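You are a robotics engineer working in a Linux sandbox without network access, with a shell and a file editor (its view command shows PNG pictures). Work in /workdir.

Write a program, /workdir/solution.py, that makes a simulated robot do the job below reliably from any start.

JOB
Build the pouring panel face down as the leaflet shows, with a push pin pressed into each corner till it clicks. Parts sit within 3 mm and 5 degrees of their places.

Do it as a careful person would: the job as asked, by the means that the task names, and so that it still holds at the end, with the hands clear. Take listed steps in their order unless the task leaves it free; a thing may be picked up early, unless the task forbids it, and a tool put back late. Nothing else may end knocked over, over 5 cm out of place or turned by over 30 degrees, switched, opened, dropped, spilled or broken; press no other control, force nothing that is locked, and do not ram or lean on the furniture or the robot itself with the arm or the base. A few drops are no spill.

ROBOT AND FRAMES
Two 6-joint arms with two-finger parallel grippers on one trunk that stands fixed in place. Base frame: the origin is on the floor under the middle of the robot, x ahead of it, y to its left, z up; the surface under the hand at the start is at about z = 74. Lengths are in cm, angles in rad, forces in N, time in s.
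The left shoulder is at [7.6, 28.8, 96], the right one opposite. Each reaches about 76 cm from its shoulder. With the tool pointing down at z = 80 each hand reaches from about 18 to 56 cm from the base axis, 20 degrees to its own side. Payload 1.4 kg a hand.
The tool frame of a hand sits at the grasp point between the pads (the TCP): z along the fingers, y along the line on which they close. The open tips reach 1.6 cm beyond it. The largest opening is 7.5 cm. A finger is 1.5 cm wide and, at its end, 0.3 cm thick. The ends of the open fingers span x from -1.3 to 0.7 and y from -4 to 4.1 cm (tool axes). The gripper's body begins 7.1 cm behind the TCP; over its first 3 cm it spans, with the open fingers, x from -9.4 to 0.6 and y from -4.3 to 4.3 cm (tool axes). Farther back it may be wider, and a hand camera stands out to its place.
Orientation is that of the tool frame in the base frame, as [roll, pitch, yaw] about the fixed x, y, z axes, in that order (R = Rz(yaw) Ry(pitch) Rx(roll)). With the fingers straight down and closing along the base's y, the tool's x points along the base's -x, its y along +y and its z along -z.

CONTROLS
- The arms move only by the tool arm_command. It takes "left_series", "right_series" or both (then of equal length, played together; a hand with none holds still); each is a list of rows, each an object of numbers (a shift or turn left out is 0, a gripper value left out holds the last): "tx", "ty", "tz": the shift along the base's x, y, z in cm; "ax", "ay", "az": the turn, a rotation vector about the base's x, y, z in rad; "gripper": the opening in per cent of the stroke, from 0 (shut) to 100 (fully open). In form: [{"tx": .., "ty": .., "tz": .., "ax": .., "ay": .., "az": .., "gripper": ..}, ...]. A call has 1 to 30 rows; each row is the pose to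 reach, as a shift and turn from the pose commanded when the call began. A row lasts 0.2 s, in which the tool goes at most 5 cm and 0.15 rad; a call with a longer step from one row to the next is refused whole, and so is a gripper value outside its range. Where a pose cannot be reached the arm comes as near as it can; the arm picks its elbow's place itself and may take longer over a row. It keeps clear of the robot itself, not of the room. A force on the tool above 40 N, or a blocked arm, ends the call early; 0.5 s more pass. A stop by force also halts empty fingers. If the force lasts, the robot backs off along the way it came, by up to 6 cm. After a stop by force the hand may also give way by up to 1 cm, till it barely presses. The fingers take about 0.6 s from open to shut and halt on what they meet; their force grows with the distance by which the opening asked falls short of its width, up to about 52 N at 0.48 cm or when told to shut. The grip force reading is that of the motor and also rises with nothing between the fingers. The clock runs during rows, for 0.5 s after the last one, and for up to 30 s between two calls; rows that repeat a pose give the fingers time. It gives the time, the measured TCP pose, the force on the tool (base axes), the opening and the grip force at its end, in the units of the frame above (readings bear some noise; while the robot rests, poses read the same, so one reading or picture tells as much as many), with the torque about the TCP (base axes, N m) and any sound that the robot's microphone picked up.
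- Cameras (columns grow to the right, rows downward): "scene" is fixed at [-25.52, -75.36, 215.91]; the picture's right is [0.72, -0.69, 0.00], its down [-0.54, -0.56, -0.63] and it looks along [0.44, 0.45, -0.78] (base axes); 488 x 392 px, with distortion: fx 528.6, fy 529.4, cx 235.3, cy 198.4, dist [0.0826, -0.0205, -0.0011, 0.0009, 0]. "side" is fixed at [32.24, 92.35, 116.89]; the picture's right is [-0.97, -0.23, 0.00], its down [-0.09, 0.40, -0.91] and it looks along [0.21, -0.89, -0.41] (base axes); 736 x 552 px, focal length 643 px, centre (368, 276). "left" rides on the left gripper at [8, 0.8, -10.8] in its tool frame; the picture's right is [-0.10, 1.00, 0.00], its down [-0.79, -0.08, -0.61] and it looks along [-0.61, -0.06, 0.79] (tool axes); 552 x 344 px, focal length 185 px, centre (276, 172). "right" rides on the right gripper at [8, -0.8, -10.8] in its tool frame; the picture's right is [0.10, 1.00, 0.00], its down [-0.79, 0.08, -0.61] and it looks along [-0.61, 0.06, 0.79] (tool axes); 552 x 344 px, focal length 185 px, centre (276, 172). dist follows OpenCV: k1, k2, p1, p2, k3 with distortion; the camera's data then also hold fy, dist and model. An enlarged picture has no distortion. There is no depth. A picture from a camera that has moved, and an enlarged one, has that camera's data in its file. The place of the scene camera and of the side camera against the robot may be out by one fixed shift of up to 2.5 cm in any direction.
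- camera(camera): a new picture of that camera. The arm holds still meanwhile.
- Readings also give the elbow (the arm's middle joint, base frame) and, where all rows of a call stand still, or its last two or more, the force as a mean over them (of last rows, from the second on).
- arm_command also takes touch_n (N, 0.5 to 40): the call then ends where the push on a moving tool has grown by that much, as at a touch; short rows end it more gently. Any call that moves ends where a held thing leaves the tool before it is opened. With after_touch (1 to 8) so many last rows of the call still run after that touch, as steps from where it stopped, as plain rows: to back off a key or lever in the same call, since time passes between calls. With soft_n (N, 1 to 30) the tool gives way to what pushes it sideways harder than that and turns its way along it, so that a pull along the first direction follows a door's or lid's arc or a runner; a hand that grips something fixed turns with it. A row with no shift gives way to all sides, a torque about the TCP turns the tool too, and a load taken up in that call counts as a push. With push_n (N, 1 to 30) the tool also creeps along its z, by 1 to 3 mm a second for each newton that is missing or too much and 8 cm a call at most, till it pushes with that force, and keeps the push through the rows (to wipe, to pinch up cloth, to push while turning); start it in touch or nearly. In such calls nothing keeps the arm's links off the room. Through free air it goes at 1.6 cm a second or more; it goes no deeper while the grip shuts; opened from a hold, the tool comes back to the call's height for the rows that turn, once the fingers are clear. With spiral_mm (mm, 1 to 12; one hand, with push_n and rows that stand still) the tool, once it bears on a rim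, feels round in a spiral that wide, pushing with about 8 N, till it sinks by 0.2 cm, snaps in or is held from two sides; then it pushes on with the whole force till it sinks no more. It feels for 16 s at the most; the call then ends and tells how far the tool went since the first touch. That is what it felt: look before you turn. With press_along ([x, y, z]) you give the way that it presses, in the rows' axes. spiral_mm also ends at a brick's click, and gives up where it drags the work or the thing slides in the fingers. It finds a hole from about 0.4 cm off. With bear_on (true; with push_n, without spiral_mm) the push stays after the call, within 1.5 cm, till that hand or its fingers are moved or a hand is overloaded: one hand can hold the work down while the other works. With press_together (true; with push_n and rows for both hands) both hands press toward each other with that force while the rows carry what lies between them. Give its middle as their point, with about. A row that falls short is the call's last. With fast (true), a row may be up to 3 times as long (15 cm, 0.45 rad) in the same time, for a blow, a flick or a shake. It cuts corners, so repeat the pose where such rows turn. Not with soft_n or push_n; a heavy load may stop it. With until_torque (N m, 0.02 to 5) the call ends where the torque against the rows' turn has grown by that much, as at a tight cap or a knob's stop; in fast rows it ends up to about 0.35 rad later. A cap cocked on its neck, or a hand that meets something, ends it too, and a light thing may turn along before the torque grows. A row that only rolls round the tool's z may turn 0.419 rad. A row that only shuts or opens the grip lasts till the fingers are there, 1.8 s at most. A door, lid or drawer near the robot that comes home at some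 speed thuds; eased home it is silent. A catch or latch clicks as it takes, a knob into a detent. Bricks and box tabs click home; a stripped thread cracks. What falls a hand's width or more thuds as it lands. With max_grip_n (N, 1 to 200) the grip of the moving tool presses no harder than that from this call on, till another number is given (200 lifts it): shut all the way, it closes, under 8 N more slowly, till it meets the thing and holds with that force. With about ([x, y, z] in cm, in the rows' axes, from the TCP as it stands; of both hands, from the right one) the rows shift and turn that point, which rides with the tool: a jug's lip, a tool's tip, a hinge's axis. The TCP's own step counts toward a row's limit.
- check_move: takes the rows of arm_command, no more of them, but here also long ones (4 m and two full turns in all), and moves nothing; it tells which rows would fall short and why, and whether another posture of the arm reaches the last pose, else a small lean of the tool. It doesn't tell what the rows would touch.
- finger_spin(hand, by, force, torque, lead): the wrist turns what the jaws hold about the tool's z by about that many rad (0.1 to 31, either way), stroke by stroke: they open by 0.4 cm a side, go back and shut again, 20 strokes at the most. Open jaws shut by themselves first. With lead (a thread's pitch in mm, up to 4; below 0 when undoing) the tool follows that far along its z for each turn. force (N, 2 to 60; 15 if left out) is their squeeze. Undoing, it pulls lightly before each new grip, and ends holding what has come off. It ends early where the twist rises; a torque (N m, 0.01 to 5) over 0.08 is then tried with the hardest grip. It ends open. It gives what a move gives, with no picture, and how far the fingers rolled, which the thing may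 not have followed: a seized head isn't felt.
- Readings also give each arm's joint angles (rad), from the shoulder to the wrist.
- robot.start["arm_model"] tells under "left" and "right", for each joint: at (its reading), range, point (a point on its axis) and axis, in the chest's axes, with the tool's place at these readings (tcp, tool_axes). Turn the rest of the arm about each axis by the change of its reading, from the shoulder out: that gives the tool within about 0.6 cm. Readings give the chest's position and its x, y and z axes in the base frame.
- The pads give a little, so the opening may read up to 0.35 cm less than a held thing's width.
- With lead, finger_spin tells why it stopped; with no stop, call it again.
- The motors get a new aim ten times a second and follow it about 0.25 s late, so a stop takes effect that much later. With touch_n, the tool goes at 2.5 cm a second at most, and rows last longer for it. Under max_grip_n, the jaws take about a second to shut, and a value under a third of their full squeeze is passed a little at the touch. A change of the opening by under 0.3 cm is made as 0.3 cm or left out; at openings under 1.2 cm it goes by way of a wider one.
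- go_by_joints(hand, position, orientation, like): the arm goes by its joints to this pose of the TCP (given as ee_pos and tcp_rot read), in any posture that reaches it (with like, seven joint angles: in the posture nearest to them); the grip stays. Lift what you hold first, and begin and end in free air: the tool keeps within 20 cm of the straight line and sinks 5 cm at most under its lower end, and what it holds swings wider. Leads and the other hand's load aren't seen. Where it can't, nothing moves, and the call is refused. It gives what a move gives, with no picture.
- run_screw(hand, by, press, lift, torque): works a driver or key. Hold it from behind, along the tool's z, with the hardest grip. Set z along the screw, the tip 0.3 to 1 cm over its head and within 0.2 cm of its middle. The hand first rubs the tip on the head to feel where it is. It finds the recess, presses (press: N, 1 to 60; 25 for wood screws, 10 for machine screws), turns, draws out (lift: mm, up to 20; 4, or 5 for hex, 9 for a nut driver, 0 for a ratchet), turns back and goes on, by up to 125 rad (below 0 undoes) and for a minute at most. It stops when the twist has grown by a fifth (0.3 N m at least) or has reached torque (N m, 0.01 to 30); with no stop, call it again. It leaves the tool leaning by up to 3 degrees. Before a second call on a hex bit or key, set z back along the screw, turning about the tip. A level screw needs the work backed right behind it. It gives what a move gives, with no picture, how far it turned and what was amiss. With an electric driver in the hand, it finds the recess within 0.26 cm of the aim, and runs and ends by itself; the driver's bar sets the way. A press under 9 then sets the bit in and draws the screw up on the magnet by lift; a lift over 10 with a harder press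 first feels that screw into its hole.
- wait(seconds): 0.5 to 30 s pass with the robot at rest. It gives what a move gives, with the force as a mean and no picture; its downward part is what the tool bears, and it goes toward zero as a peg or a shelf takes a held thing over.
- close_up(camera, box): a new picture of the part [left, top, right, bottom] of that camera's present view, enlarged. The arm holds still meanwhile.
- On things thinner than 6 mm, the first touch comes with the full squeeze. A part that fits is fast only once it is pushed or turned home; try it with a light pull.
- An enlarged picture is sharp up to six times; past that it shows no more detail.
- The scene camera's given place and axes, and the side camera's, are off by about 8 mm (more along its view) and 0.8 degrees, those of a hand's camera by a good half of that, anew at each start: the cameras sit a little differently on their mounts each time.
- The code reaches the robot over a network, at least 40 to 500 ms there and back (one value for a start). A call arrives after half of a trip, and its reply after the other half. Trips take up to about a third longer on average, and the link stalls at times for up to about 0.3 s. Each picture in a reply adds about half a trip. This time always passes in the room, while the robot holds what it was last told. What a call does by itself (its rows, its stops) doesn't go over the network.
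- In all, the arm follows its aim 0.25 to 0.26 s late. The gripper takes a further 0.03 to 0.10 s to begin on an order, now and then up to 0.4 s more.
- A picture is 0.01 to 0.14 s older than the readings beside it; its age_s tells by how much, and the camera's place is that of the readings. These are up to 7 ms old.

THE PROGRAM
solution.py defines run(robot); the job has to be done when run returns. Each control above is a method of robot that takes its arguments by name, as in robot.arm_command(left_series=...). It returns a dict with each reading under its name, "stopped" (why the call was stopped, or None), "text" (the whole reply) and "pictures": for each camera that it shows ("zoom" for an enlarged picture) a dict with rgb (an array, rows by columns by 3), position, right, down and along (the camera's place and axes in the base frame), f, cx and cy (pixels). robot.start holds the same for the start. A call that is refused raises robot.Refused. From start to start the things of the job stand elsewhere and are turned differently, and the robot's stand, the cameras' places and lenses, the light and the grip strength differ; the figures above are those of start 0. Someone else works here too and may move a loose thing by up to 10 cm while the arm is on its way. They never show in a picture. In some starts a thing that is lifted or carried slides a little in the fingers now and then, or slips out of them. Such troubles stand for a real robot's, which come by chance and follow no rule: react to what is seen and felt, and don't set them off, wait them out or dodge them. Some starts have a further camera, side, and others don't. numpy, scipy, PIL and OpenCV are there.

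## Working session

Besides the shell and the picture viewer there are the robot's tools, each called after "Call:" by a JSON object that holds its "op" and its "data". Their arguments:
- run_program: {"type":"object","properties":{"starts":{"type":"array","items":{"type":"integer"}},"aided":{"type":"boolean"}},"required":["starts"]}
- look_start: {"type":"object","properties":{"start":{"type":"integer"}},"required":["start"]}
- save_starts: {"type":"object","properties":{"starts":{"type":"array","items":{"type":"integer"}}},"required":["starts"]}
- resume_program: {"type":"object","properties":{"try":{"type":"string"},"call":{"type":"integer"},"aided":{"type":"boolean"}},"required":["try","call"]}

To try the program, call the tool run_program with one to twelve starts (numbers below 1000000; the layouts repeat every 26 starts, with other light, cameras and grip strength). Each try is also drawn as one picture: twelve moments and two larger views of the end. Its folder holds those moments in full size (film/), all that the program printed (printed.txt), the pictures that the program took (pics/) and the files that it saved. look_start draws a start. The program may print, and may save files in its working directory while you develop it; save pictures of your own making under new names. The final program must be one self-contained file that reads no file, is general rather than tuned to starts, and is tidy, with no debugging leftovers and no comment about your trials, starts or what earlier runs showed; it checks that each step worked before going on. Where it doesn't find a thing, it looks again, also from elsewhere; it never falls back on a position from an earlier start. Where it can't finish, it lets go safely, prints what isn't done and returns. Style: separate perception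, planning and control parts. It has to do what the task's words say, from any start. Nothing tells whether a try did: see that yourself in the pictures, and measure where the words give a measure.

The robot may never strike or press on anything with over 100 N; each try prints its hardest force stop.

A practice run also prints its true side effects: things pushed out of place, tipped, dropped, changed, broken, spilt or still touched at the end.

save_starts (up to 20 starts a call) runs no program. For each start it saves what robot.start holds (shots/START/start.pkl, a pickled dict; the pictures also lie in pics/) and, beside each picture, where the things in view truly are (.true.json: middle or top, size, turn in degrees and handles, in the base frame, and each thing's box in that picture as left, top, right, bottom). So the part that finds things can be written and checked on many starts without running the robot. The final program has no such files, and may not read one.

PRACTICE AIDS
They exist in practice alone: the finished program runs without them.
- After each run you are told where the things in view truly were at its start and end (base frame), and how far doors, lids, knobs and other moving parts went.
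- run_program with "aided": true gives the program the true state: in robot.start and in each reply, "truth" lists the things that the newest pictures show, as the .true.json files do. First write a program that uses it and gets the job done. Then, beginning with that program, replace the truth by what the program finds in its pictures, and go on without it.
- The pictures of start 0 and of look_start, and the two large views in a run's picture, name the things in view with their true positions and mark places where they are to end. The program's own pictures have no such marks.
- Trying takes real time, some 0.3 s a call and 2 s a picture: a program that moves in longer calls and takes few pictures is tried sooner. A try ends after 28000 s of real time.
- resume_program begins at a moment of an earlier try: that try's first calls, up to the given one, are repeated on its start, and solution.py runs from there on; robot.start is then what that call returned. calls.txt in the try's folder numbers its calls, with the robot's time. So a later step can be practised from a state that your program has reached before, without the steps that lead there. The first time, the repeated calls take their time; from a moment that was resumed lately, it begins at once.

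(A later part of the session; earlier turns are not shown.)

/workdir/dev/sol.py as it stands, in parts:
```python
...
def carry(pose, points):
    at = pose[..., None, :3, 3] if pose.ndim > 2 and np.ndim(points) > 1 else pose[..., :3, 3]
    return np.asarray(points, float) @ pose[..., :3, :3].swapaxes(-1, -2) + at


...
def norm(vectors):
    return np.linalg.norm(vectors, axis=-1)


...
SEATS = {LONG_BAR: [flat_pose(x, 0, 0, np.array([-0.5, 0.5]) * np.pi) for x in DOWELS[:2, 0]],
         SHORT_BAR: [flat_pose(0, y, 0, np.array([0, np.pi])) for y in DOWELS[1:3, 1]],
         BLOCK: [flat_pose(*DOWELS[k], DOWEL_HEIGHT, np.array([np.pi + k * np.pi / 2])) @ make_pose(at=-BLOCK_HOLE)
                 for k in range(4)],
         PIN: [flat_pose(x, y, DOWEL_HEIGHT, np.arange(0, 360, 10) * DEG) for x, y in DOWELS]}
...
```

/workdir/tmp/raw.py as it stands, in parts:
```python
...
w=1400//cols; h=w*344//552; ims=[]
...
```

Call:
{"op": "run_program", "data": {"starts": [308,309,310,312,313,314,315,316,317,318,319,320]}}

```text
start 308: the program ran to its end; ended at 1408 s after 1011 calls; force stops 0; side effects: none; picture: runs/082_start308/film.png
truly, at the start (base frame, cm): long bar middle [63.5, 29.9, 75.0], turned 177.0 degrees; short bar middle [46.3, -12.4, 75.0], turned 169.0 degrees; long bar middle [43.1, 43.8, 75.0], turned -84.0 degrees; short bar middle [48.2, -20.9, 75.0], turned -1.0 degrees; corner block middle [51.8, 54.6, 74.9], turned -104.0 degrees; corner block middle [56.3, 45.6, 74.9], turned -172.0 degrees; corner block middle [74.7, -24.9, 74.9], turned -143.0 degrees; corner block middle [46.3, -29.4, 74.9], turned -89.0 degrees; blue push pin middle [52.8, -39.0, 75.2], turned -56.0 degrees; blue push pin middle [36.4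, -27.2, 75.2], turned 146.0 degrees; blue push pin middle [67.5, -9.8, 75.2], turned -125.0 degrees; blue push pin middle [41.3, -39.4, 75.2], turned 173.0 degrees; birch panel middle [52.0, 7.0, 75.9], turned -90.0 degrees
truly, at the end (base frame, cm): long bar middle [39.1, 7.1, 75.9], turned 90.0 degrees; short bar middle [48.1, -4.4, 75.9], turned -180.0 degrees; long bar middle [57.0, 7.1, 75.9], turned 90.0 degrees; short bar middle [48.0, 18.7, 75.9], turned 0.0 degrees; corner block middle [40.7, 17.0, 76.4], turned 90.0 degrees; corner block middle [55.4, 17.1, 76.4], turned -1.0 degrees; corner block middle [40.7, -2.8, 76.4], turned -179.0 degrees; corner block middle [55.5, -2.8, 76.4], turned -90.0 degrees; blue push pin middle [39.2, -4.4, 78.4], turned -63.0 degrees; blue push pin middle [57.1, -4.3, 78.4], turned 174.0 degrees; blue push pin middle [57.0, 18.7, 78.4], turned -143.0 degrees; blue push pin middle [39.1, 18.6, 78.4], turned 162.0 degrees
Setback: the left arm was stopped: stopped in row 7 (left hand): the held thing left the tool; the commanded pose is now the measured one.
Setback: the fingers have not got the pin to press it.

start 309: the program ran to its end; ended at 1585 s after 1047 calls; force stops 0; side effects: none; picture: runs/082_start309/film.png
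truly, at the start (base frame, cm): long bar middle [43.3, 21.1, 75.0], turned 1.0 degrees; short bar middle [30.8, -14.0, 75.0], turned 91.0 degrees; long bar middle [40.7, 49.7, 75.0], turned 28.0 degrees; short bar middle [49.5, -31.5, 75.0], turned 18.0 degrees; corner block middle [44.4, 32.9, 74.9], turned 147.0 degrees; corner block middle [65.4, 37.3, 74.9], turned -124.0 degrees; corner block middle [58.7, -49.4, 74.9], turned -78.0 degrees; corner block middle [71.1, -35.2, 74.9], turned -98.0 degrees; blue push pin middle [33.9, -32.4, 75.2], turned -156.0 degrees; blue push pin middle [34.4, -42.2, 75.2], turned -106.0 degrees; blue push pin middle [65.3, -1.4, 75.2], turned 112.0 degrees; blue push pin middle [65.6, -20.6, 75.2], turned -47.0 degrees; birch panel middle [47.0, 2.0, 75.9], turned -90.0 degrees
truly, at the end (base frame, cm): long bar middle [56.1, 2.1, 75.9], turned 91.0 degrees; short bar middle [47.2, -9.4, 75.9], turned 0.0 degrees; long bar middle [38.2, 2.0, 75.9], turned -90.0 degrees; short bar middle [47.1, 13.5, 75.9], turned 0.0 degrees; corner block middle [39.7, 11.9, 76.4], turned 91.0 degrees; corner block middle [54.6, -7.8, 76.4], turned -89.0 degrees; corner block middle [39.9, -7.9, 76.4], turned -179.0 degrees; corner block middle [54.5, 12.0, 76.4], turned 0.0 degrees; blue push pin middle [38.1, 13.5, 78.4], turned 164.0 degrees; blue push pin middle [38.3, -9.5, 78.4], turned -177.0 degrees; blue push pin middle [56.2, -9.4, 78.4], turned 96.0 degrees; blue push pin middle [56.0, 13.6, 78.4], turned 161.0 degrees
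Setback: the push pin is not to be seen in the fingers.
Setback: a push pin is not where it was.
Setback: a push pin is not to be seen on its seat.

start 310: the program ran to its end; ended at 1305 s after 970 calls; force stops 0; side effects: none; picture: runs/082_start310/film.png
truly, at the start (base frame, cm): long bar middle [52.5, 25.6, 75.0], turned -164.0 degrees; short bar middle [42.3, -19.2, 75.0], turned 2.0 degrees; long bar middle [24.2, 14.8, 75.0], turned -94.0 degrees; short bar middle [41.9, -24.9, 75.0], turned 180.0 degrees; corner block middle [32.8, 45.1, 74.9], turned 13.0 degrees; corner block middle [27.2, 33.3, 74.9], turned 78.0 degrees; corner block middle [29.9, -42.9, 74.9], turned 28.0 degrees; corner block middle [39.4, -47.0, 74.9], turned 88.0 degrees; blue push pin middle [28.3, -20.1, 75.2], turned 173.0 degrees; blue push pin middle [61.5, 0.3, 75.2], turned 135.0 degrees; blue push pin middle [38.7, -35.6, 75.2], turned -112.0 degrees; blue push pin middle [72.1, -26.8, 75.2], turned 51.0 degrees; birch panel middle [42.0, 2.0, 75.9], turned -90.0 degrees
truly, at the end (base frame, cm): long bar middle [33.0, 2.0, 75.9], turned 90.0 degrees; short bar middle [41.9, 13.5, 75.9], turned 0.0 degrees; long bar middle [50.9, 2.0, 75.9], turned -90.0 degrees; short bar middle [42.0, -9.6, 75.9], turned -180.0 degrees; corner block middle [49.3, 11.9, 76.4], turned 0.0 degrees; corner block middle [34.6, 11.9, 76.4], turned 91.0 degrees; corner block middle [34.7, -8.0, 76.4], turned -179.0 degrees; corner block middle [49.3, -8.0, 76.4], turned -90.0 degrees; blue push pin middle [51.0, -9.5, 78.4], turned -175.0 degrees; blue push pin middle [33.1, -9.6, 78.4], turned 57.0 degrees; blue push pin middle [33.0, 13.4, 78.4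], turned -144.0 degrees; blue push pin middle [50.9, 13.5, 78.4], turned -166.0 degrees

start 312: the program ran to its end; ended at 1761 s after 1103 calls; force stops 0; side effects: none; picture: runs/082_start312/film.png
truly, at the start (base frame, cm): long bar middle [48.2, 25.6, 75.0], turned -2.0 degrees; short bar middle [46.8, -15.7, 75.0], turned -10.0 degrees; long bar middle [31.2, 22.4, 75.0], turned -84.0 degrees; short bar middle [42.4, -22.8, 75.0], turned 173.0 degrees; corner block middle [40.2, 48.9, 74.9], turned -85.0 degrees; corner block middle [48.1, 35.8, 74.9], turned 115.0 degrees; corner block middle [40.4, -34.1, 74.9], turned 173.0 degrees; corner block middle [63.6, -6.9, 74.9], turned -136.0 degrees; blue push pin middle [80.3, -24.5, 75.2], turned 36.0 degrees; blue push pin middle [49.7, -37.0, 75.2], turned -102.0 degrees; blue push pin middle [62.1, -37.1, 75.2], turned -127.0 degrees; blue push pin middle [50.1, -29.1, 75.2], turned -92.0 degrees; birch panel middle [47.0, 7.0, 75.9], turned -90.0 degrees
truly, at the end (base frame, cm): long bar middle [56.2, 6.9, 75.9], turned -90.0 degrees; short bar middle [47.2, 18.4, 75.9], turned 0.0 degrees; long bar middle [38.3, 6.8, 75.9], turned 90.0 degrees; short bar middle [47.2, -4.7, 75.9], turned -180.0 degrees; corner block middle [39.9, 16.8, 76.4], turned 90.0 degrees; corner block middle [39.8, -3.1, 76.4], turned -180.0 degrees; corner block middle [54.6, -3.0, 76.4], turned -90.0 degrees; corner block middle [54.5, 16.8, 76.4], turned 0.0 degrees; blue push pin middle [56.1, 18.4, 78.4], turned -175.0 degrees; blue push pin middle [56.2, -4.6, 78.4], turned -172.0 degrees; blue push pin middle [38.3, -4.7, 78.4], turned -126.0 degrees; blue push pin middle [38.2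, 18.4, 78.4], turned -164.0 degrees
Setback: the right arm was stopped: stopped in row 4 (right hand): the held thing left the tool; the commanded pose is now the measured one.

start 313: the program ran to its end; ended at 1217 s after 941 calls; force stops 0; side effects: none; picture: runs/082_start313/film.png
truly, at the start (base frame, cm): long bar middle [48.4, 22.4, 75.0], turned -1.0 degrees; short bar middle [46.9, -17.4, 75.0], turned 0.0 degrees; long bar middle [51.5, 27.5, 75.0], turned 4.0 degrees; short bar middle [45.7, -40.9, 75.0], turned 173.0 degrees; corner block middle [33.3, 48.3, 74.9], turned 162.0 degrees; corner block middle [42.6, 38.5, 74.9], turned 29.0 degrees; corner block middle [36.9, -29.3, 74.9], turned -94.0 degrees; corner block middle [46.3, -23.4, 74.9], turned 91.0 degrees; blue push pin middle [64.7, -9.6, 75.2], turned 160.0 degrees; blue push pin middle [31.9, -20.0, 75.2], turned 172.0 degrees; blue push pin middle [55.0, -26.6, 75.2], turned -48.0 degrees; blue push pin middle [65.9, -35.1, 75.2], turned 6.0 degrees; birch panel middle [47.0, 2.0, 75.9], turned -90.0 degrees
truly, at the end (base frame, cm): long bar middle [56.1, 2.0, 75.9], turned -90.0 degrees; short bar middle [47.1, 13.6, 75.9], turned 0.0 degrees; long bar middle [38.1, 2.1, 75.9], turned -90.0 degrees; short bar middle [47.0, -9.5, 75.9], turned 180.0 degrees; corner block middle [39.7, 12.0, 76.4], turned 91.0 degrees; corner block middle [54.5, 12.0, 76.4], turned 0.0 degrees; corner block middle [54.4, -7.9, 76.4], turned -89.0 degrees; corner block middle [39.7, -7.9, 76.4], turned 180.0 degrees; blue push pin middle [38.1, -9.5, 78.4], turned -104.0 degrees; blue push pin middle [56.0, -9.5, 78.4], turned 175.0 degrees; blue push pin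 middle [38.1, 13.5, 78.4], turned 165.0 degrees; blue push pin middle [56.0, 13.5, 78.4], turned -76.0 degrees

start 314: the program ran to its end; ended at 1465 s after 1112 calls; force stops 0; side effects: none; picture: runs/082_start314/film.png
truly, at the start (base frame, cm): long bar middle [51.4, 27.4, 75.0], turned 4.0 degrees; short bar middle [43.9, -14.9, 75.0], turned 0.0 degrees; long bar middle [44.1, 32.9, 75.0], turned 3.0 degrees; short bar middle [47.9, -32.2, 75.0], turned 64.0 degrees; corner block middle [61.6, 40.9, 74.9], turned -149.0 degrees; corner block middle [43.6, 54.8, 74.9], turned 65.0 degrees; corner block middle [33.6, -28.7, 74.9], turned 109.0 degrees; corner block middle [65.9, -42.2, 74.9], turned 102.0 degrees; blue push pin middle [71.1, -16.2, 75.2], turned -154.0 degrees; blue push pin middle [63.9, -2.4, 75.2], turned 150.0 degrees; blue push pin middle [72.2, -22.4, 75.2], turned -144.0 degrees; blue push pin middle [58.4, -38.5, 75.2], turned -99.0 degrees; birch panel middle [47.0, 7.0, 75.9], turned -90.0 degrees
truly, at the end (base frame, cm): long bar middle [56.1, 6.9, 75.9], turned -90.0 degrees; short bar middle [47.2, 18.5, 75.9], turned 0.0 degrees; long bar middle [38.2, 7.1, 75.9], turned -90.0 degrees; short bar middle [47.1, -4.6, 75.9], turned 0.0 degrees; corner block middle [39.8, 17.0, 76.4], turned 90.0 degrees; corner block middle [54.5, 16.9, 76.4], turned -1.0 degrees; corner block middle [39.7, -2.9, 76.4], turned 180.0 degrees; corner block middle [54.4, -3.0, 76.4], turned -90.0 degrees; blue push pin middle [38.2, -4.5, 78.4], turned 15.0 degrees; blue push pin middle [56.1, 18.5, 78.4], turned -162.0 degrees; blue push pin middle [56.1, -4.5, 78.4], turned -103.0 degrees; blue push pin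 middle [38.3, 18.5, 78.4], turned 169.0 degrees
Setback: a short bar is not where it was.

start 315: the program ran to its end; ended at 1533 s after 1158 calls; force stops 0; side effects: none; picture: runs/082_start315/film.png
truly, at the start (base frame, cm): long bar middle [47.0, 37.5, 75.0], turned 0.0 degrees; short bar middle [47.7, -7.9, 75.0], turned 24.0 degrees; long bar middle [43.0, 47.0, 75.0], turned 6.0 degrees; short bar middle [29.6, 3.4, 75.0], turned 98.0 degrees; corner block middle [33.6, 61.1, 74.9], turned 40.0 degrees; corner block middle [31.4, 30.9, 74.9], turned -123.0 degrees; corner block middle [69.7, -4.2, 74.9], turned -180.0 degrees; corner block middle [58.6, -30.4, 74.9], turned 6.0 degrees; blue push pin middle [66.0, 19.6, 75.2], turned 145.0 degrees; blue push pin middle [68.4, -21.0, 75.2], turned -72.0 degrees; blue push pin middle [50.8, -21.4, 75.2], turned -67.0 degrees; blue push pin middle [39.5, -24.9, 75.2], turned 146.0 degrees; birch panel middle [47.0, 17.0, 75.9], turned -90.0 degrees
truly, at the end (base frame, cm): long bar middle [38.1, 16.8, 75.9], turned -90.0 degrees; short bar middle [47.0, 28.4, 75.9], turned 0.0 degrees; long bar middle [56.0, 16.9, 75.9], turned -90.0 degrees; short bar middle [47.0, 5.3, 75.9], turned 180.0 degrees; corner block middle [54.4, 26.8, 76.4], turned 0.0 degrees; corner block middle [39.6, 7.0, 76.4], turned -180.0 degrees; corner block middle [54.3, 6.9, 76.4], turned -90.0 degrees; corner block middle [39.6, 26.8, 76.4], turned 90.0 degrees; blue push pin middle [55.9, 28.4, 78.4], turned -175.0 degrees; blue push pin middle [55.9, 5.4, 78.4], turned -73.0 degrees; blue push pin middle [38.0, 5.3, 78.4], turned 161.0 degrees; blue push pin middle [38.1, 28.3, 78.4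], turned -167.0 degrees
Setback: the fingers do not get down to the corner block.

start 316: the program ran to its end; ended at 1222 s after 924 calls; force stops 0; side effects: none; picture: runs/082_start316/film.png
truly, at the start (base frame, cm): long bar middle [39.5, 32.9, 75.0], turned -1.0 degrees; short bar middle [40.1, -9.3, 75.0], turned -4.0 degrees; long bar middle [47.7, 40.0, 75.0], turned -168.0 degrees; short bar middle [41.1, -15.1, 75.0], turned 1.0 degrees; corner block middle [56.4, 50.3, 74.9], turned 140.0 degrees; corner block middle [29.3, 56.9, 74.9], turned -168.0 degrees; corner block middle [41.8, -28.8, 74.9], turned 16.0 degrees; corner block middle [52.6, -33.5, 74.9], turned 76.0 degrees; blue push pin middle [37.8, -6.6, 75.2], turned -104.0 degrees; blue push pin middle [53.5, -23.0, 75.4], turned 163.0 degrees; blue push pin middle [56.7, -2.4, 75.2], turned 166.0 degrees; blue push pin middle [69.8, -22.9, 75.2], turned -9.0 degrees; birch panel middle [42.0, 12.0, 75.9], turned -90.0 degrees
truly, at the end (base frame, cm): long bar middle [51.0, 12.0, 75.9], turned -89.0 degrees; short bar middle [41.8, 23.4, 75.9], turned 1.0 degrees; long bar middle [33.0, 11.7, 75.9], turned 91.0 degrees; short bar middle [42.2, 0.4, 75.9], turned 1.0 degrees; corner block middle [34.5, 21.7, 76.4], turned 91.0 degrees; corner block middle [49.2, 21.9, 76.4], turned 1.0 degrees; corner block middle [34.8, 1.9, 76.4], turned -179.0 degrees; corner block middle [49.5, 2.1, 76.4], turned -89.0 degrees; blue push pin middle [33.2, 0.3, 78.4], turned 40.0 degrees; blue push pin middle [33.0, 23.3, 78.4], turned -81.0 degrees; blue push pin middle [51.1, 0.5, 78.4], turned -167.0 degrees; blue push pin middle [50.8, 23.5, 78.4], turned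 -136.0 degrees
Setback: a corner block is not where it was.
Setback: a push pin is not to be seen on its seat.

start 317: the program ran to its end; ended at 1275 s after 892 calls; force stops 0; side effects: none; picture: runs/082_start317/film.png
truly, at the start (base frame, cm): long bar middle [56.7, 43.9, 75.0], turned -84.0 degrees; short bar middle [28.6, -16.7, 75.0], turned -90.0 degrees; long bar middle [34.0, 60.4, 75.0], turned 76.0 degrees; short bar middle [34.2, -1.4, 75.0], turned 2.0 degrees; corner block middle [44.0, 61.9, 74.9], turned 126.0 degrees; corner block middle [37.1, 39.9, 74.9], turned -66.0 degrees; corner block middle [35.6, -17.8, 74.9], turned -165.0 degrees; corner block middle [45.4, -11.8, 74.9], turned 158.0 degrees; blue push pin middle [50.9, -12.0, 75.2], turned 169.0 degrees; blue push pin middle [61.0, 18.9, 75.2], turned 15.0 degrees; blue push pin middle [45.0, -27.9, 75.2], turned -143.0 degrees; blue push pin middle [62.8, 0.9, 75.2], turned -147.0 degrees; birch panel middle [42.0, 17.0, 75.9], turned -90.0 degrees
truly, at the end (base frame, cm): long bar middle [33.0, 17.1, 75.9], turned 90.0 degrees; short bar middle [41.9, 5.6, 75.9], turned 0.0 degrees; long bar middle [51.0, 17.0, 75.9], turned -90.0 degrees; short bar middle [42.1, 28.6, 75.9], turned 0.0 degrees; corner block middle [49.3, 7.1, 76.4], turned -90.0 degrees; corner block middle [49.4, 27.0, 76.4], turned 0.0 degrees; corner block middle [34.7, 27.1, 76.4], turned 89.0 degrees; corner block middle [34.5, 7.2, 76.4], turned 180.0 degrees; blue push pin middle [32.9, 5.7, 78.4], turned -50.0 degrees; blue push pin middle [33.0, 28.6, 78.4], turned -156.0 degrees; blue push pin middle [50.9, 5.5, 78.4], turned -152.0 degrees; blue push pin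 middle [51.0, 28.5, 78.4], turned -164.0 degrees
Setback: a long bar is not where it was.
Setback: the left arm was stopped: stopped in row 7 (left hand): the held thing left the tool; the commanded pose is now the measured one.

start 318: the program ran to its end; ended at 1416 s after 1001 calls; force stops 0; side effects: none; picture: runs/082_start318/film.png
truly, at the start (base frame, cm): long bar middle [31.6, 60.3, 75.0], turned 78.0 degrees; short bar middle [32.7, -29.9, 75.0], turned 147.0 degrees; long bar middle [44.9, 38.4, 75.0], turned -23.0 degrees; short bar middle [40.7, -10.2, 75.0], turned 61.0 degrees; corner block middle [57.1, 59.2, 74.9], turned 114.0 degrees; corner block middle [22.4, 37.9, 74.9], turned 79.0 degrees; corner block middle [29.3, -6.5, 74.9], turned -178.0 degrees; corner block middle [47.3, -28.0, 74.9], turned 61.0 degrees; blue push pin middle [56.4, 3.8, 75.2], turned 71.0 degrees; blue push pin middle [55.8, 15.7, 75.2], turned 120.0 degrees; blue push pin middle [60.4, -13.9, 75.2], turned -166.0 degrees; blue push pin middle [55.1, -22.0, 75.2], turned 26.0 degrees; birch panel middle [37.0, 17.0, 75.9], turned -90.0 degrees; panel leaflet middle [71.7, 19.2, 87.3], turned -86.0 degrees
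truly, at the end (base frame, cm): long bar middle [28.1, 17.1, 75.9], turned -90.0 degrees; short bar middle [37.0, 5.5, 75.9], turned -180.0 degrees; long bar middle [46.0, 17.0, 75.9], turned -90.0 degrees; short bar middle [37.1, 28.5, 75.9], turned 180.0 degrees; corner block middle [44.4, 7.1, 76.4], turned -90.0 degrees; corner block middle [29.7, 26.9, 76.4], turned 90.0 degrees; corner block middle [44.4, 27.0, 76.4], turned 0.0 degrees; corner block middle [29.6, 7.1, 76.4], turned -180.0 degrees; blue push pin middle [46.0, 28.5, 78.4], turned -153.0 degrees; blue push pin middle [28.1, 5.5, 78.4], turned 56.0 degrees; blue push pin middle [46.0, 5.5, 78.4], turned -155.0 degrees; blue push pin middle [28.1, 28.6, 78.4], turned -107.0 degrees; birch panel middle [37.1, 17.0, 75.9], turned -90.0 degrees
Setback: a long bar is not where it was.

start 319: the program ran to its end; ended at 1517 s after 881 calls; force stops 0; side effects: none; picture: runs/082_start319/film.png
truly, at the start (base frame, cm): long bar middle [40.6, 32.5, 75.0], turned -177.0 degrees; short bar middle [32.9, -9.5, 75.0], turned 1.0 degrees; long bar middle [37.5, 42.7, 75.0], turned -11.0 degrees; short bar middle [34.5, -14.8, 75.0], turned -1.0 degrees; corner block middle [29.5, 54.5, 74.9], turned 65.0 degrees; corner block middle [39.5, 54.9, 74.9], turned -14.0 degrees; corner block middle [37.6, -31.3, 74.9], turned -41.0 degrees; corner block middle [24.2, -21.0, 74.9], turned -94.0 degrees; blue push pin middle [40.3, -4.4, 75.3], turned -38.0 degrees; blue push pin middle [57.0, 1.9, 75.2], turned -94.0 degrees; blue push pin middle [52.2, 12.4, 75.2], turned -137.0 degrees; blue push pin middle [55.9, -17.5, 75.2], turned -120.0 degrees; birch panel middle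 [37.0, 12.0, 75.9], turned -90.0 degrees
truly, at the end (base frame, cm): long bar middle [45.9, 12.0, 75.9], turned 90.0 degrees; short bar middle [37.0, 23.5, 75.9], turned 0.0 degrees; long bar middle [27.9, 12.1, 75.9], turned -90.0 degrees; short bar middle [36.8, 0.5, 75.9], turned 0.0 degrees; corner block middle [44.3, 21.9, 76.4], turned -1.0 degrees; corner block middle [44.2, 2.0, 76.4], turned -91.0 degrees; corner block middle [29.5, 21.9, 76.4], turned 89.0 degrees; corner block middle [29.5, 2.1, 76.4], turned 179.0 degrees; blue push pin middle [28.0, 23.6, 78.4], turned -151.0 degrees; blue push pin middle [45.9, 23.5, 78.4], turned -154.0 degrees; blue push pin middle [45.8, 0.5, 78.4], turned -82.0 degrees; blue push pin middle [27.9, 0.5, 78.4], turned -36.0 degrees
Setback: the panel is not where it was.

start 320: the program ran to its end; ended at 1397 s after 846 calls; force stops 0; side effects: none; picture: runs/082_start320/film.png
truly, at the start (base frame, cm): long bar middle [50.2, 34.1, 75.0], turned -2.0 degrees; short bar middle [60.3, 9.4, 75.0], turned -95.0 degrees; long bar middle [24.0, 44.7, 75.0], turned -86.0 degrees; short bar middle [41.9, -16.9, 75.0], turned -1.0 degrees; corner block middle [41.3, 43.1, 74.9], turned -98.0 degrees; corner block middle [61.5, 44.6, 74.9], turned 57.0 degrees; corner block middle [50.0, -10.0, 74.9], turned -95.0 degrees; corner block middle [29.0, -34.1, 74.9], turned -101.0 degrees; blue push pin middle [25.1, -2.6, 75.2], turned -126.0 degrees; blue push pin middle [63.2, -22.3, 75.2], turned 9.0 degrees; blue push pin middle [45.2, -34.8, 75.2], turned 178.0 degrees; blue push pin middle [26.1, -8.5, 75.2], turned 76.0 degrees; birch panel middle [42.0, 12.0, 75.9], turned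 -90.0 degrees
truly, at the end (base frame, cm): long bar middle [51.2, 12.2, 75.9], turned -90.0 degrees; short bar middle [42.2, 23.8, 75.9], turned 0.0 degrees; long bar middle [33.2, 12.3, 75.9], turned 90.0 degrees; short bar middle [42.1, 0.7, 75.9], turned 0.0 degrees; corner block middle [49.5, 2.3, 76.4], turned -91.0 degrees; corner block middle [49.6, 22.1, 76.4], turned -1.0 degrees; corner block middle [34.7, 2.3, 76.4], turned 180.0 degrees; corner block middle [34.8, 22.1, 76.4], turned 89.0 degrees; blue push pin middle [33.2, 0.8, 78.5], turned -76.0 degrees; blue push pin middle [51.1, 0.7, 78.4], turned -131.0 degrees; blue push pin middle [51.2, 23.7, 78.4], turned -143.0 degrees; blue push pin middle [33.3, 23.8, 78.4], turned -166.0 degrees
```

```bash
cd /workdir && cmp solution.py tmp/final_v18.py && echo "solution.py is final_v18" && ls runs | tail -14 && ls runs/082_start309 && grep -nE "DEBUG|open\(|pickle|truth|/workdir|start [0-9]|TODO" solution.py | head; grep -n "^import\|^from" solution.py; head -20 solution.py; for s in 308 309 310 312 313 314 315 316 317 318 319 320; do echo "$s: $(grep -c . runs/082_start$s/printed.txt) lines; not done: $(grep -c 'Not done' runs/082_start$s/printed.txt)"; done
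```

```text
solution.py is final_v18
081_start300
082_start308
082_start309
082_start310
082_start312
082_start313
082_start314
082_start315
082_start316
082_start317
082_start318
082_start319
082_start320
replay
calls.txt
film
film.png
pics
printed.txt
solution.py
12:import collections
13:import contextlib
14:import functools
15:import itertools
17:import cv2
18:import numpy as np
19:from scipy.linalg import eigh
20:from scipy.ndimage import grey_erosion
21:from scipy.optimize import least_squares, linprog
22:from scipy.spatial import ConvexHull
23:from scipy.spatial.transform import Rotation
"""Builds the pouring panel: long bars, short bars, corner blocks, push pins.

Geometry     poses and the shapes of the parts
Perception   finds parts and fits their edges in the pictures
Kinematics   the arms, and what their readings leave out
Planning     grasps, free places and clear paths
Control      moves, grips and presses
Job          the steps of the leaflet, each checked before the next

Lengths are in cm, angles in rad, forces in N; poses are 4 x 4 matrices, or stacks of them.
"""
import collections
import contextlib
import functools
import itertools

import cv2
import numpy as np
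from scipy.linalg import eigh
from scipy.ndimage import grey_erosion
308: 2 lines; not done: 0
309: 3 lines; not done: 0
310: 0 lines; not done: 0
312: 1 lines; not done: 0
313: 0 lines; not done: 0
314: 1 lines; not done: 0
315: 1 lines; not done: 0
316: 2 lines; not done: 0
317: 2 lines; not done: 0
318: 1 lines; not done: 0
319: 1 lines; not done: 0
320: 0 lines; not done: 0
```

View /workdir/runs/082_start309/film.png

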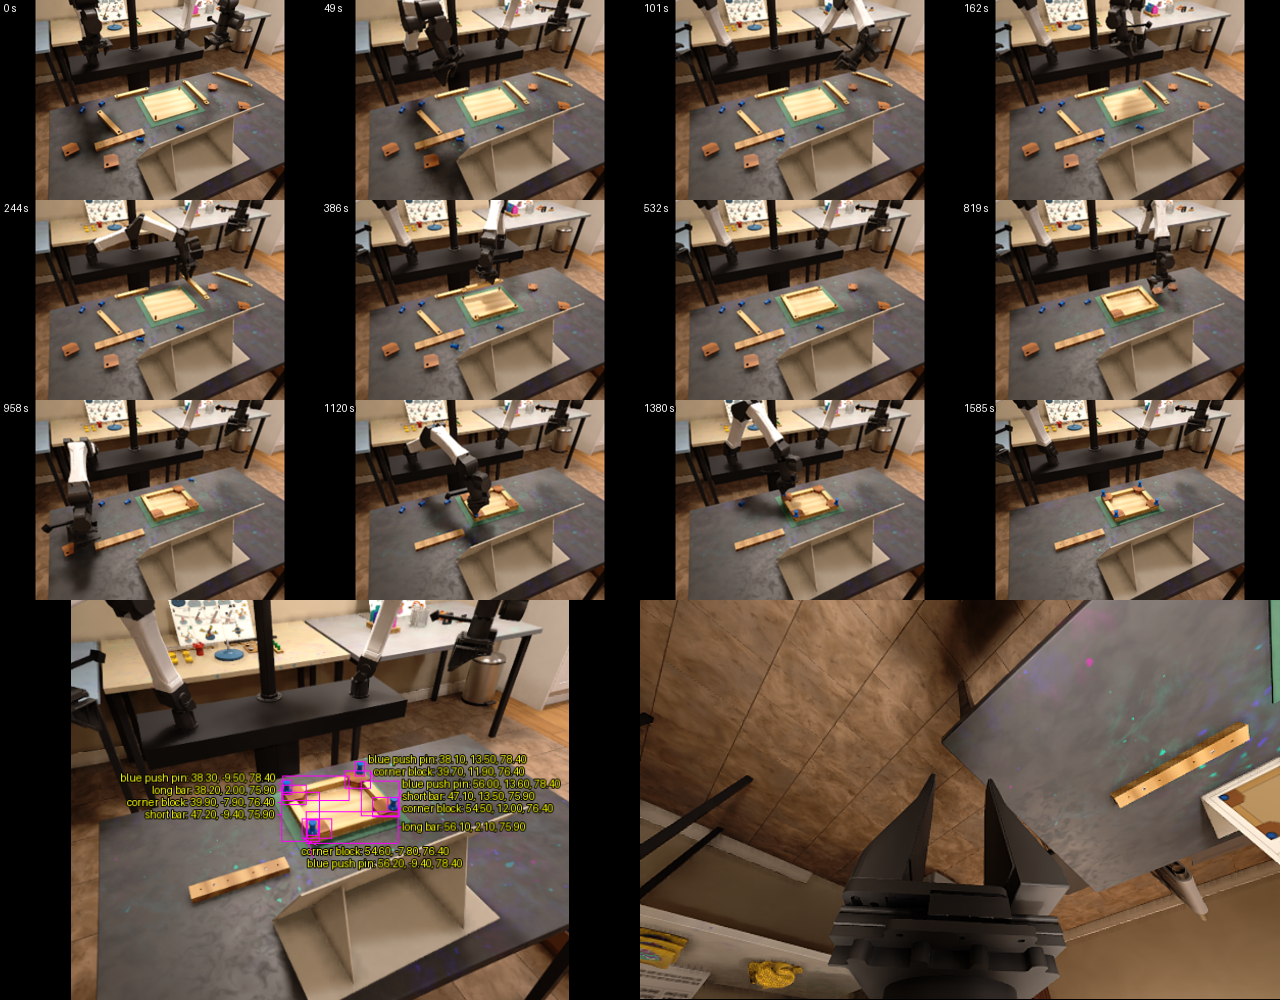

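```bash
cd /workdir && cat > tmp/meas.py <<'EOF'
import sys; sys.path.insert(0,'/workdir')
import numpy as np, solution as S
from scipy.optimize import least_squares
D={
308:"L39.1,7.1,90 S48.1,-4.4,-180 L57.0,7.1,90 S48.0,18.7,0 B40.7,17.0,90 B55.4,17.1,-1 B40.7,-2.8,-179 B55.5,-2.8,-90 P39.2,-4.4,0 P57.1,-4.3,0 P57.0,18.7,0 P39.1,18.6,0",
309:"L56.1,2.1,91 S47.2,-9.4,0 L38.2,2.0,-90 S47.1,13.5,0 B39.7,11.9,91 B54.6,-7.8,-89 B39.9,-7.9,-179 B54.5,12.0,0 P38.1,13.5,0 P38.3,-9.5,0 P56.2,-9.4,0 P56.0,13.6,0",
310:"L33.0,2.0,90 S41.9,13.5,0 L50.9,2.0,-90 S42.0,-9.6,-180 B49.3,11.9,0 B34.6,11.9,91 B34.7,-8.0,-179 B49.3,-8.0,-90 P51.0,-9.5,0 P33.1,-9.6,0 P33.0,13.4,0 P50.9,13.5,0",
312:"L56.2,6.9,-90 S47.2,18.4,0 L38.3,6.8,90 S47.2,-4.7,-180 B39.9,16.8,90 B39.8,-3.1,-180 B54.6,-3.0,-90 B54.5,16.8,0 P56.1,18.4,0 P56.2,-4.6,0 P38.3,-4.7,0 P38.2,18.4,0",
313:"L56.1,2.0,-90 S47.1,13.6,0 L38.1,2.1,-90 S47.0,-9.5,180 B39.7,12.0,91 B54.5,12.0,0 B54.4,-7.9,-89 B39.7,-7.9,180 P38.1,-9.5,0 P56.0,-9.5,0 P38.1,13.5,0 P56.0,13.5,0",
314:"L56.1,6.9,-90 S47.2,18.5,0 L38.2,7.1,-90 S47.1,-4.6,0 B39.8,17.0,90 B54.5,16.9,-1 B39.7,-2.9,180 B54.4,-3.0,-90 P38.2,-4.5,0 P56.1,18.5,0 P56.1,-4.5,0 P38.3,18.5,0",
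315:"L38.1,16.8,-90 S47.0,28.4,0 L56.0,16.9,-90 S47.0,5.3,180 B54.4,26.8,0 B39.6,7.0,-180 B54.3,6.9,-90 B39.6,26.8,90 P55.9,28.4,0 P55.9,5.4,0 P38.0,5.3,0 P38.1,28.3,0",
316:"L51.0,12.0,-89 S41.8,23.4,1 L33.0,11.7,91 S42.2,0.4,1 B34.5,21.7,91 B49.2,21.9,1 B34.8,1.9,-179 B49.5,2.1,-89 P33.2,0.3,0 P33.0,23.3,0 P51.1,0.5,0 P50.8,23.5,0",
317:"L33.0,17.1,90 S41.9,5.6,0 L51.0,17.0,-90 S42.1,28.6,0 B49.3,7.1,-90 B49.4,27.0,0 B34.7,27.1,89 B34.5,7.2,180 P32.9,5.7,0 P33.0,28.6,0 P50.9,5.5,0 P51.0,28.5,0",
318:"L28.1,17.1,-90 S37.0,5.5,-180 L46.0,17.0,-90 S37.1,28.5,180 B44.4,7.1,-90 B29.7,26.9,90 B44.4,27.0,0 B29.6,7.1,-180 P46.0,28.5,0 P28.1,5.5,0 P46.0,5.5,0 P28.1,28.6,0",
319:"L45.9,12.0,90 S37.0,23.5,0 L27.9,12.1,-90 S36.8,0.5,0 B44.3,21.9,-1 B44.2,2.0,-91 B29.5,21.9,89 B29.5,2.1,179 P28.0,23.6,0 P45.9,23.5,0 P45.8,0.5,0 P27.9,0.5,0",
320:"L51.2,12.2,-90 S42.2,23.8,0 L33.2,12.3,90 S42.1,0.7,0 B49.5,2.3,-91 B49.6,22.1,-1 B34.7,2.3,180 B34.8,22.1,89 P33.2,0.8,0 P51.1,0.7,0 P51.2,23.7,0 P33.3,23.8,0"}
K=dict(L=S.LONG_BAR,S=S.SHORT_BAR,B=S.BLOCK,P=S.PIN)
NOM={k:np.array([S.carry(s[0],v.middle)[:2] for s in S.SEATS[v]]) for k,v in K.items()}
print({k:np.abs(v[0]).round(2) for k,v in NOM.items()})
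for st,t in D.items():
    P=[(w[0],*map(float,w[1:].split(','))) for w in t.split()]; xy=np.array([p[1:3] for p in P])
    def res(v):
        R=np.array([[np.cos(v[2]),-np.sin(v[2])],[np.sin(v[2]),np.cos(v[2])]]); loc=(xy-v[:2])@R
        return np.array([l-NOM[p[0]][np.linalg.norm(NOM[p[0]]-l,axis=1).argmin()] for p,l in zip(P,loc)])
    v=least_squares(lambda v:res(v).ravel(),[*xy.mean(0),0]).x
    ang=max(abs((p[3]-np.degrees(v[2])+45)%90-45) for p in P if p[0]!='P')
    print(st,'worst offset %.1f mm, worst turn %.1f deg'%(10*np.linalg.norm(res(v),axis=1).max(),ang))
EOF
python3 tmp/meas.py; cat tmp/raw.py | head -30; for s in 308 309 316 319; do echo $s $(ls runs/082_start$s/pics/*.png | wc -l); done
```

```text
{'L': array([8.95, 0.  ]), 'S': array([ 0. , 11.5]), 'B': array([7.35, 9.9 ]), 'P': array([ 8.95, 11.5 ])}
308 worst offset 0.7 mm, worst turn 1.2 deg
309 worst offset 0.6 mm, worst turn 0.6 deg
310 worst offset 1.0 mm, worst turn 0.8 deg
312 worst offset 1.0 mm, worst turn 0.1 deg
313 worst offset 1.0 mm, worst turn 1.1 deg
314 worst offset 0.9 mm, worst turn 0.8 deg
315 worst offset 0.8 mm, worst turn 0.0 deg
316 worst offset 1.0 mm, worst turn 0.2 deg
317 worst offset 1.1 mm, worst turn 0.6 deg
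318 worst offset 0.9 mm, worst turn 0.1 deg
319 worst offset 0.9 mm, worst turn 0.8 deg
320 worst offset 1.1 mm, worst turn 0.8 deg
"""raw.py run from to [cols] [every]: montage of the raw pictures of a run between calls"""
import sys,glob,os,cv2,numpy as np
run,a,b=sys.argv[1],int(sys.argv[2]),int(sys.argv[3]); cols=int(sys.argv[4]) if len(sys.argv)>4 else 4; ev=int(sys.argv[5]) if len(sys.argv)>5 else 1
d=f'/workdir/runs/{run}'
calls=[l.split() for l in open(d+'/calls.txt')]
pc=[c for c in calls if c[3] in('camera','close_up')]
fs=sorted((f for f in glob.glob(d+'/pics/*.png') if not os.path.basename(f).startswith('000_')),key=lambda f:int(os.path.basename(f).split('_')[0]))
print(len(pc),len(fs))
w=1400//cols; h=w*344//552; ims=[]
for c,f in zip(pc,fs):
    if a<=int(c[0])<=b:
        im=cv2.resize(cv2.imread(f),(w,h),interpolation=cv2.INTER_AREA); cv2.putText(im,c[0],(3,14),0,0.5,(0,255,255),1); ims.append(im)
ims=ims[::ev][:cols*6]
while len(ims)%cols: ims.append(0*ims[0])
cv2.imwrite('/workdir/tmp/p.png',np.vstack([np.hstack(ims[i:i+cols]) for i in range(0,len(ims),cols)]))
308 218
309 228
316 218
319 223
```

```bash
cd /workdir && python3 tmp/raw.py 082_start309 745 960 7 1 && cp tmp/p.png tmp/p1.png && python3 tmp/raw.py 082_start316 640 924 7 1 && cp tmp/p.png tmp/p2.png; for s in 308 312 317; do grep -n "go_by_joints" runs/082_start$s/calls.txt; done
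```

```text
224 224
214 214
97:97 199.4 s go_by_joints
996:996 1583.8 s go_by_joints
257:257 399.1 s go_by_joints
```

View /workdir/tmp/p1.png

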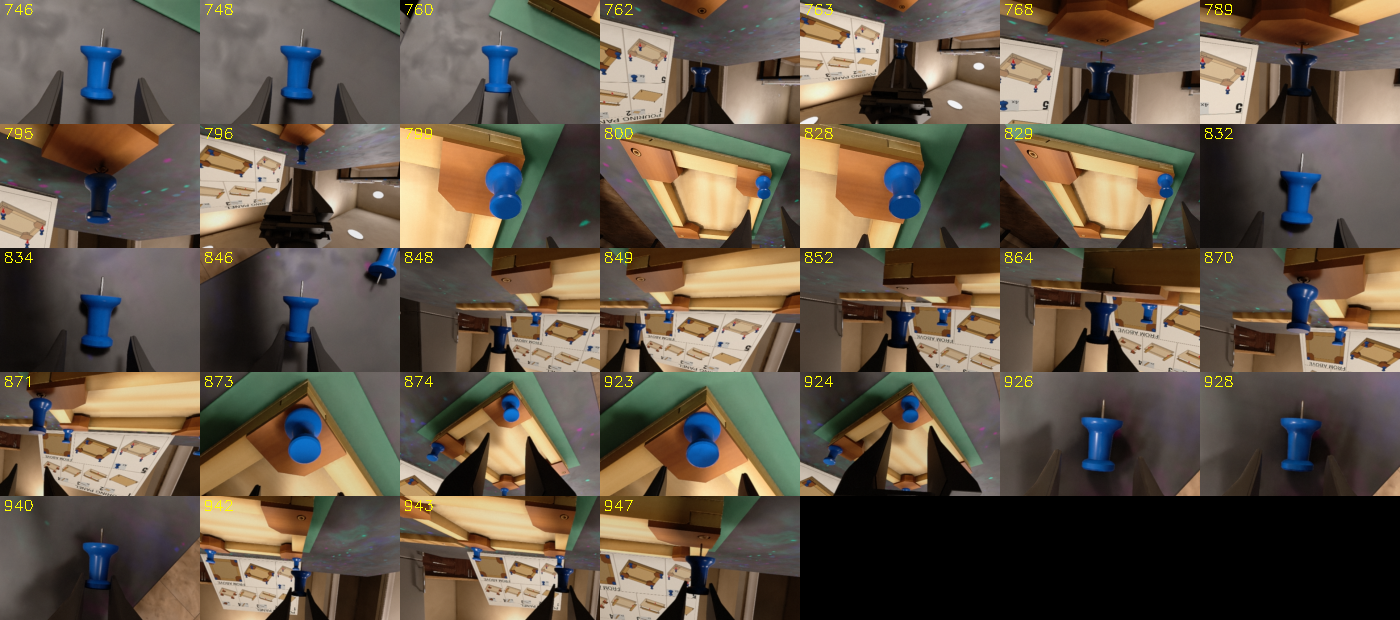

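View /workdir/tmp/p2.png

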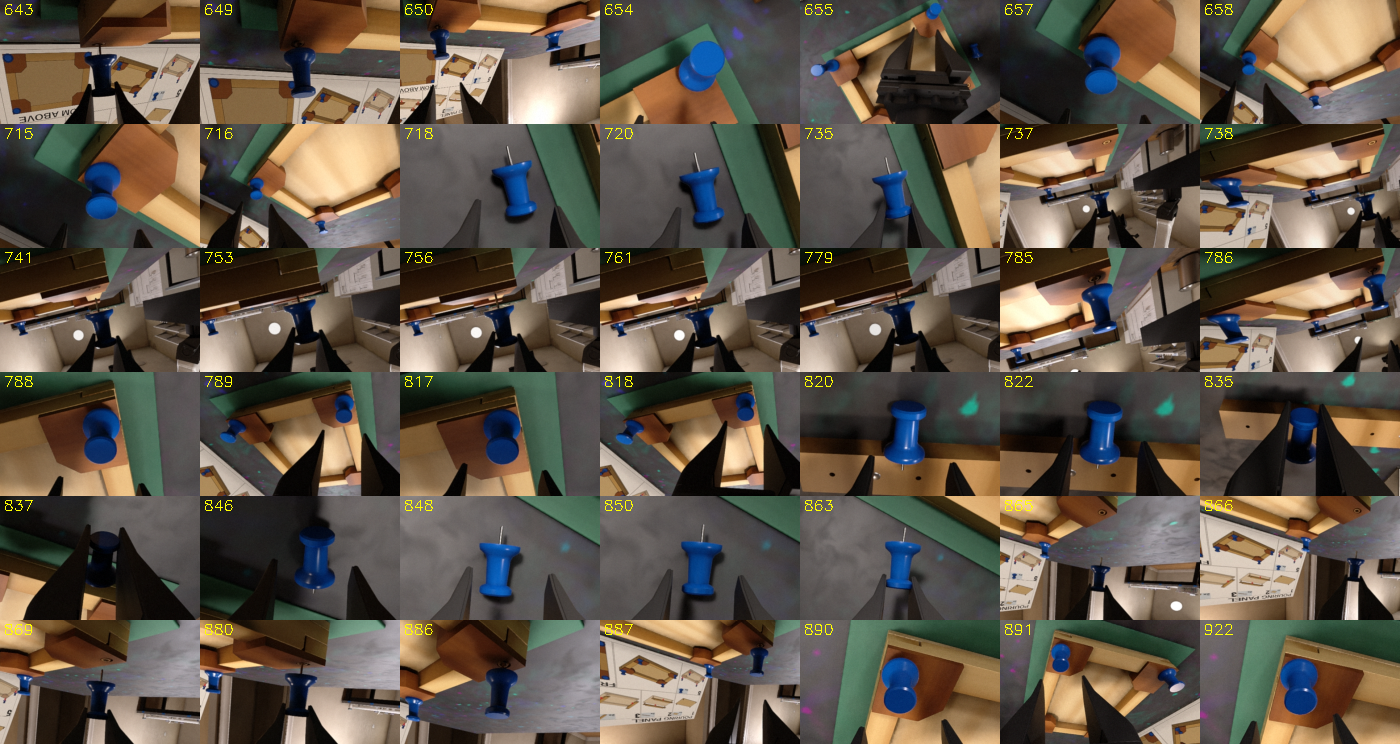

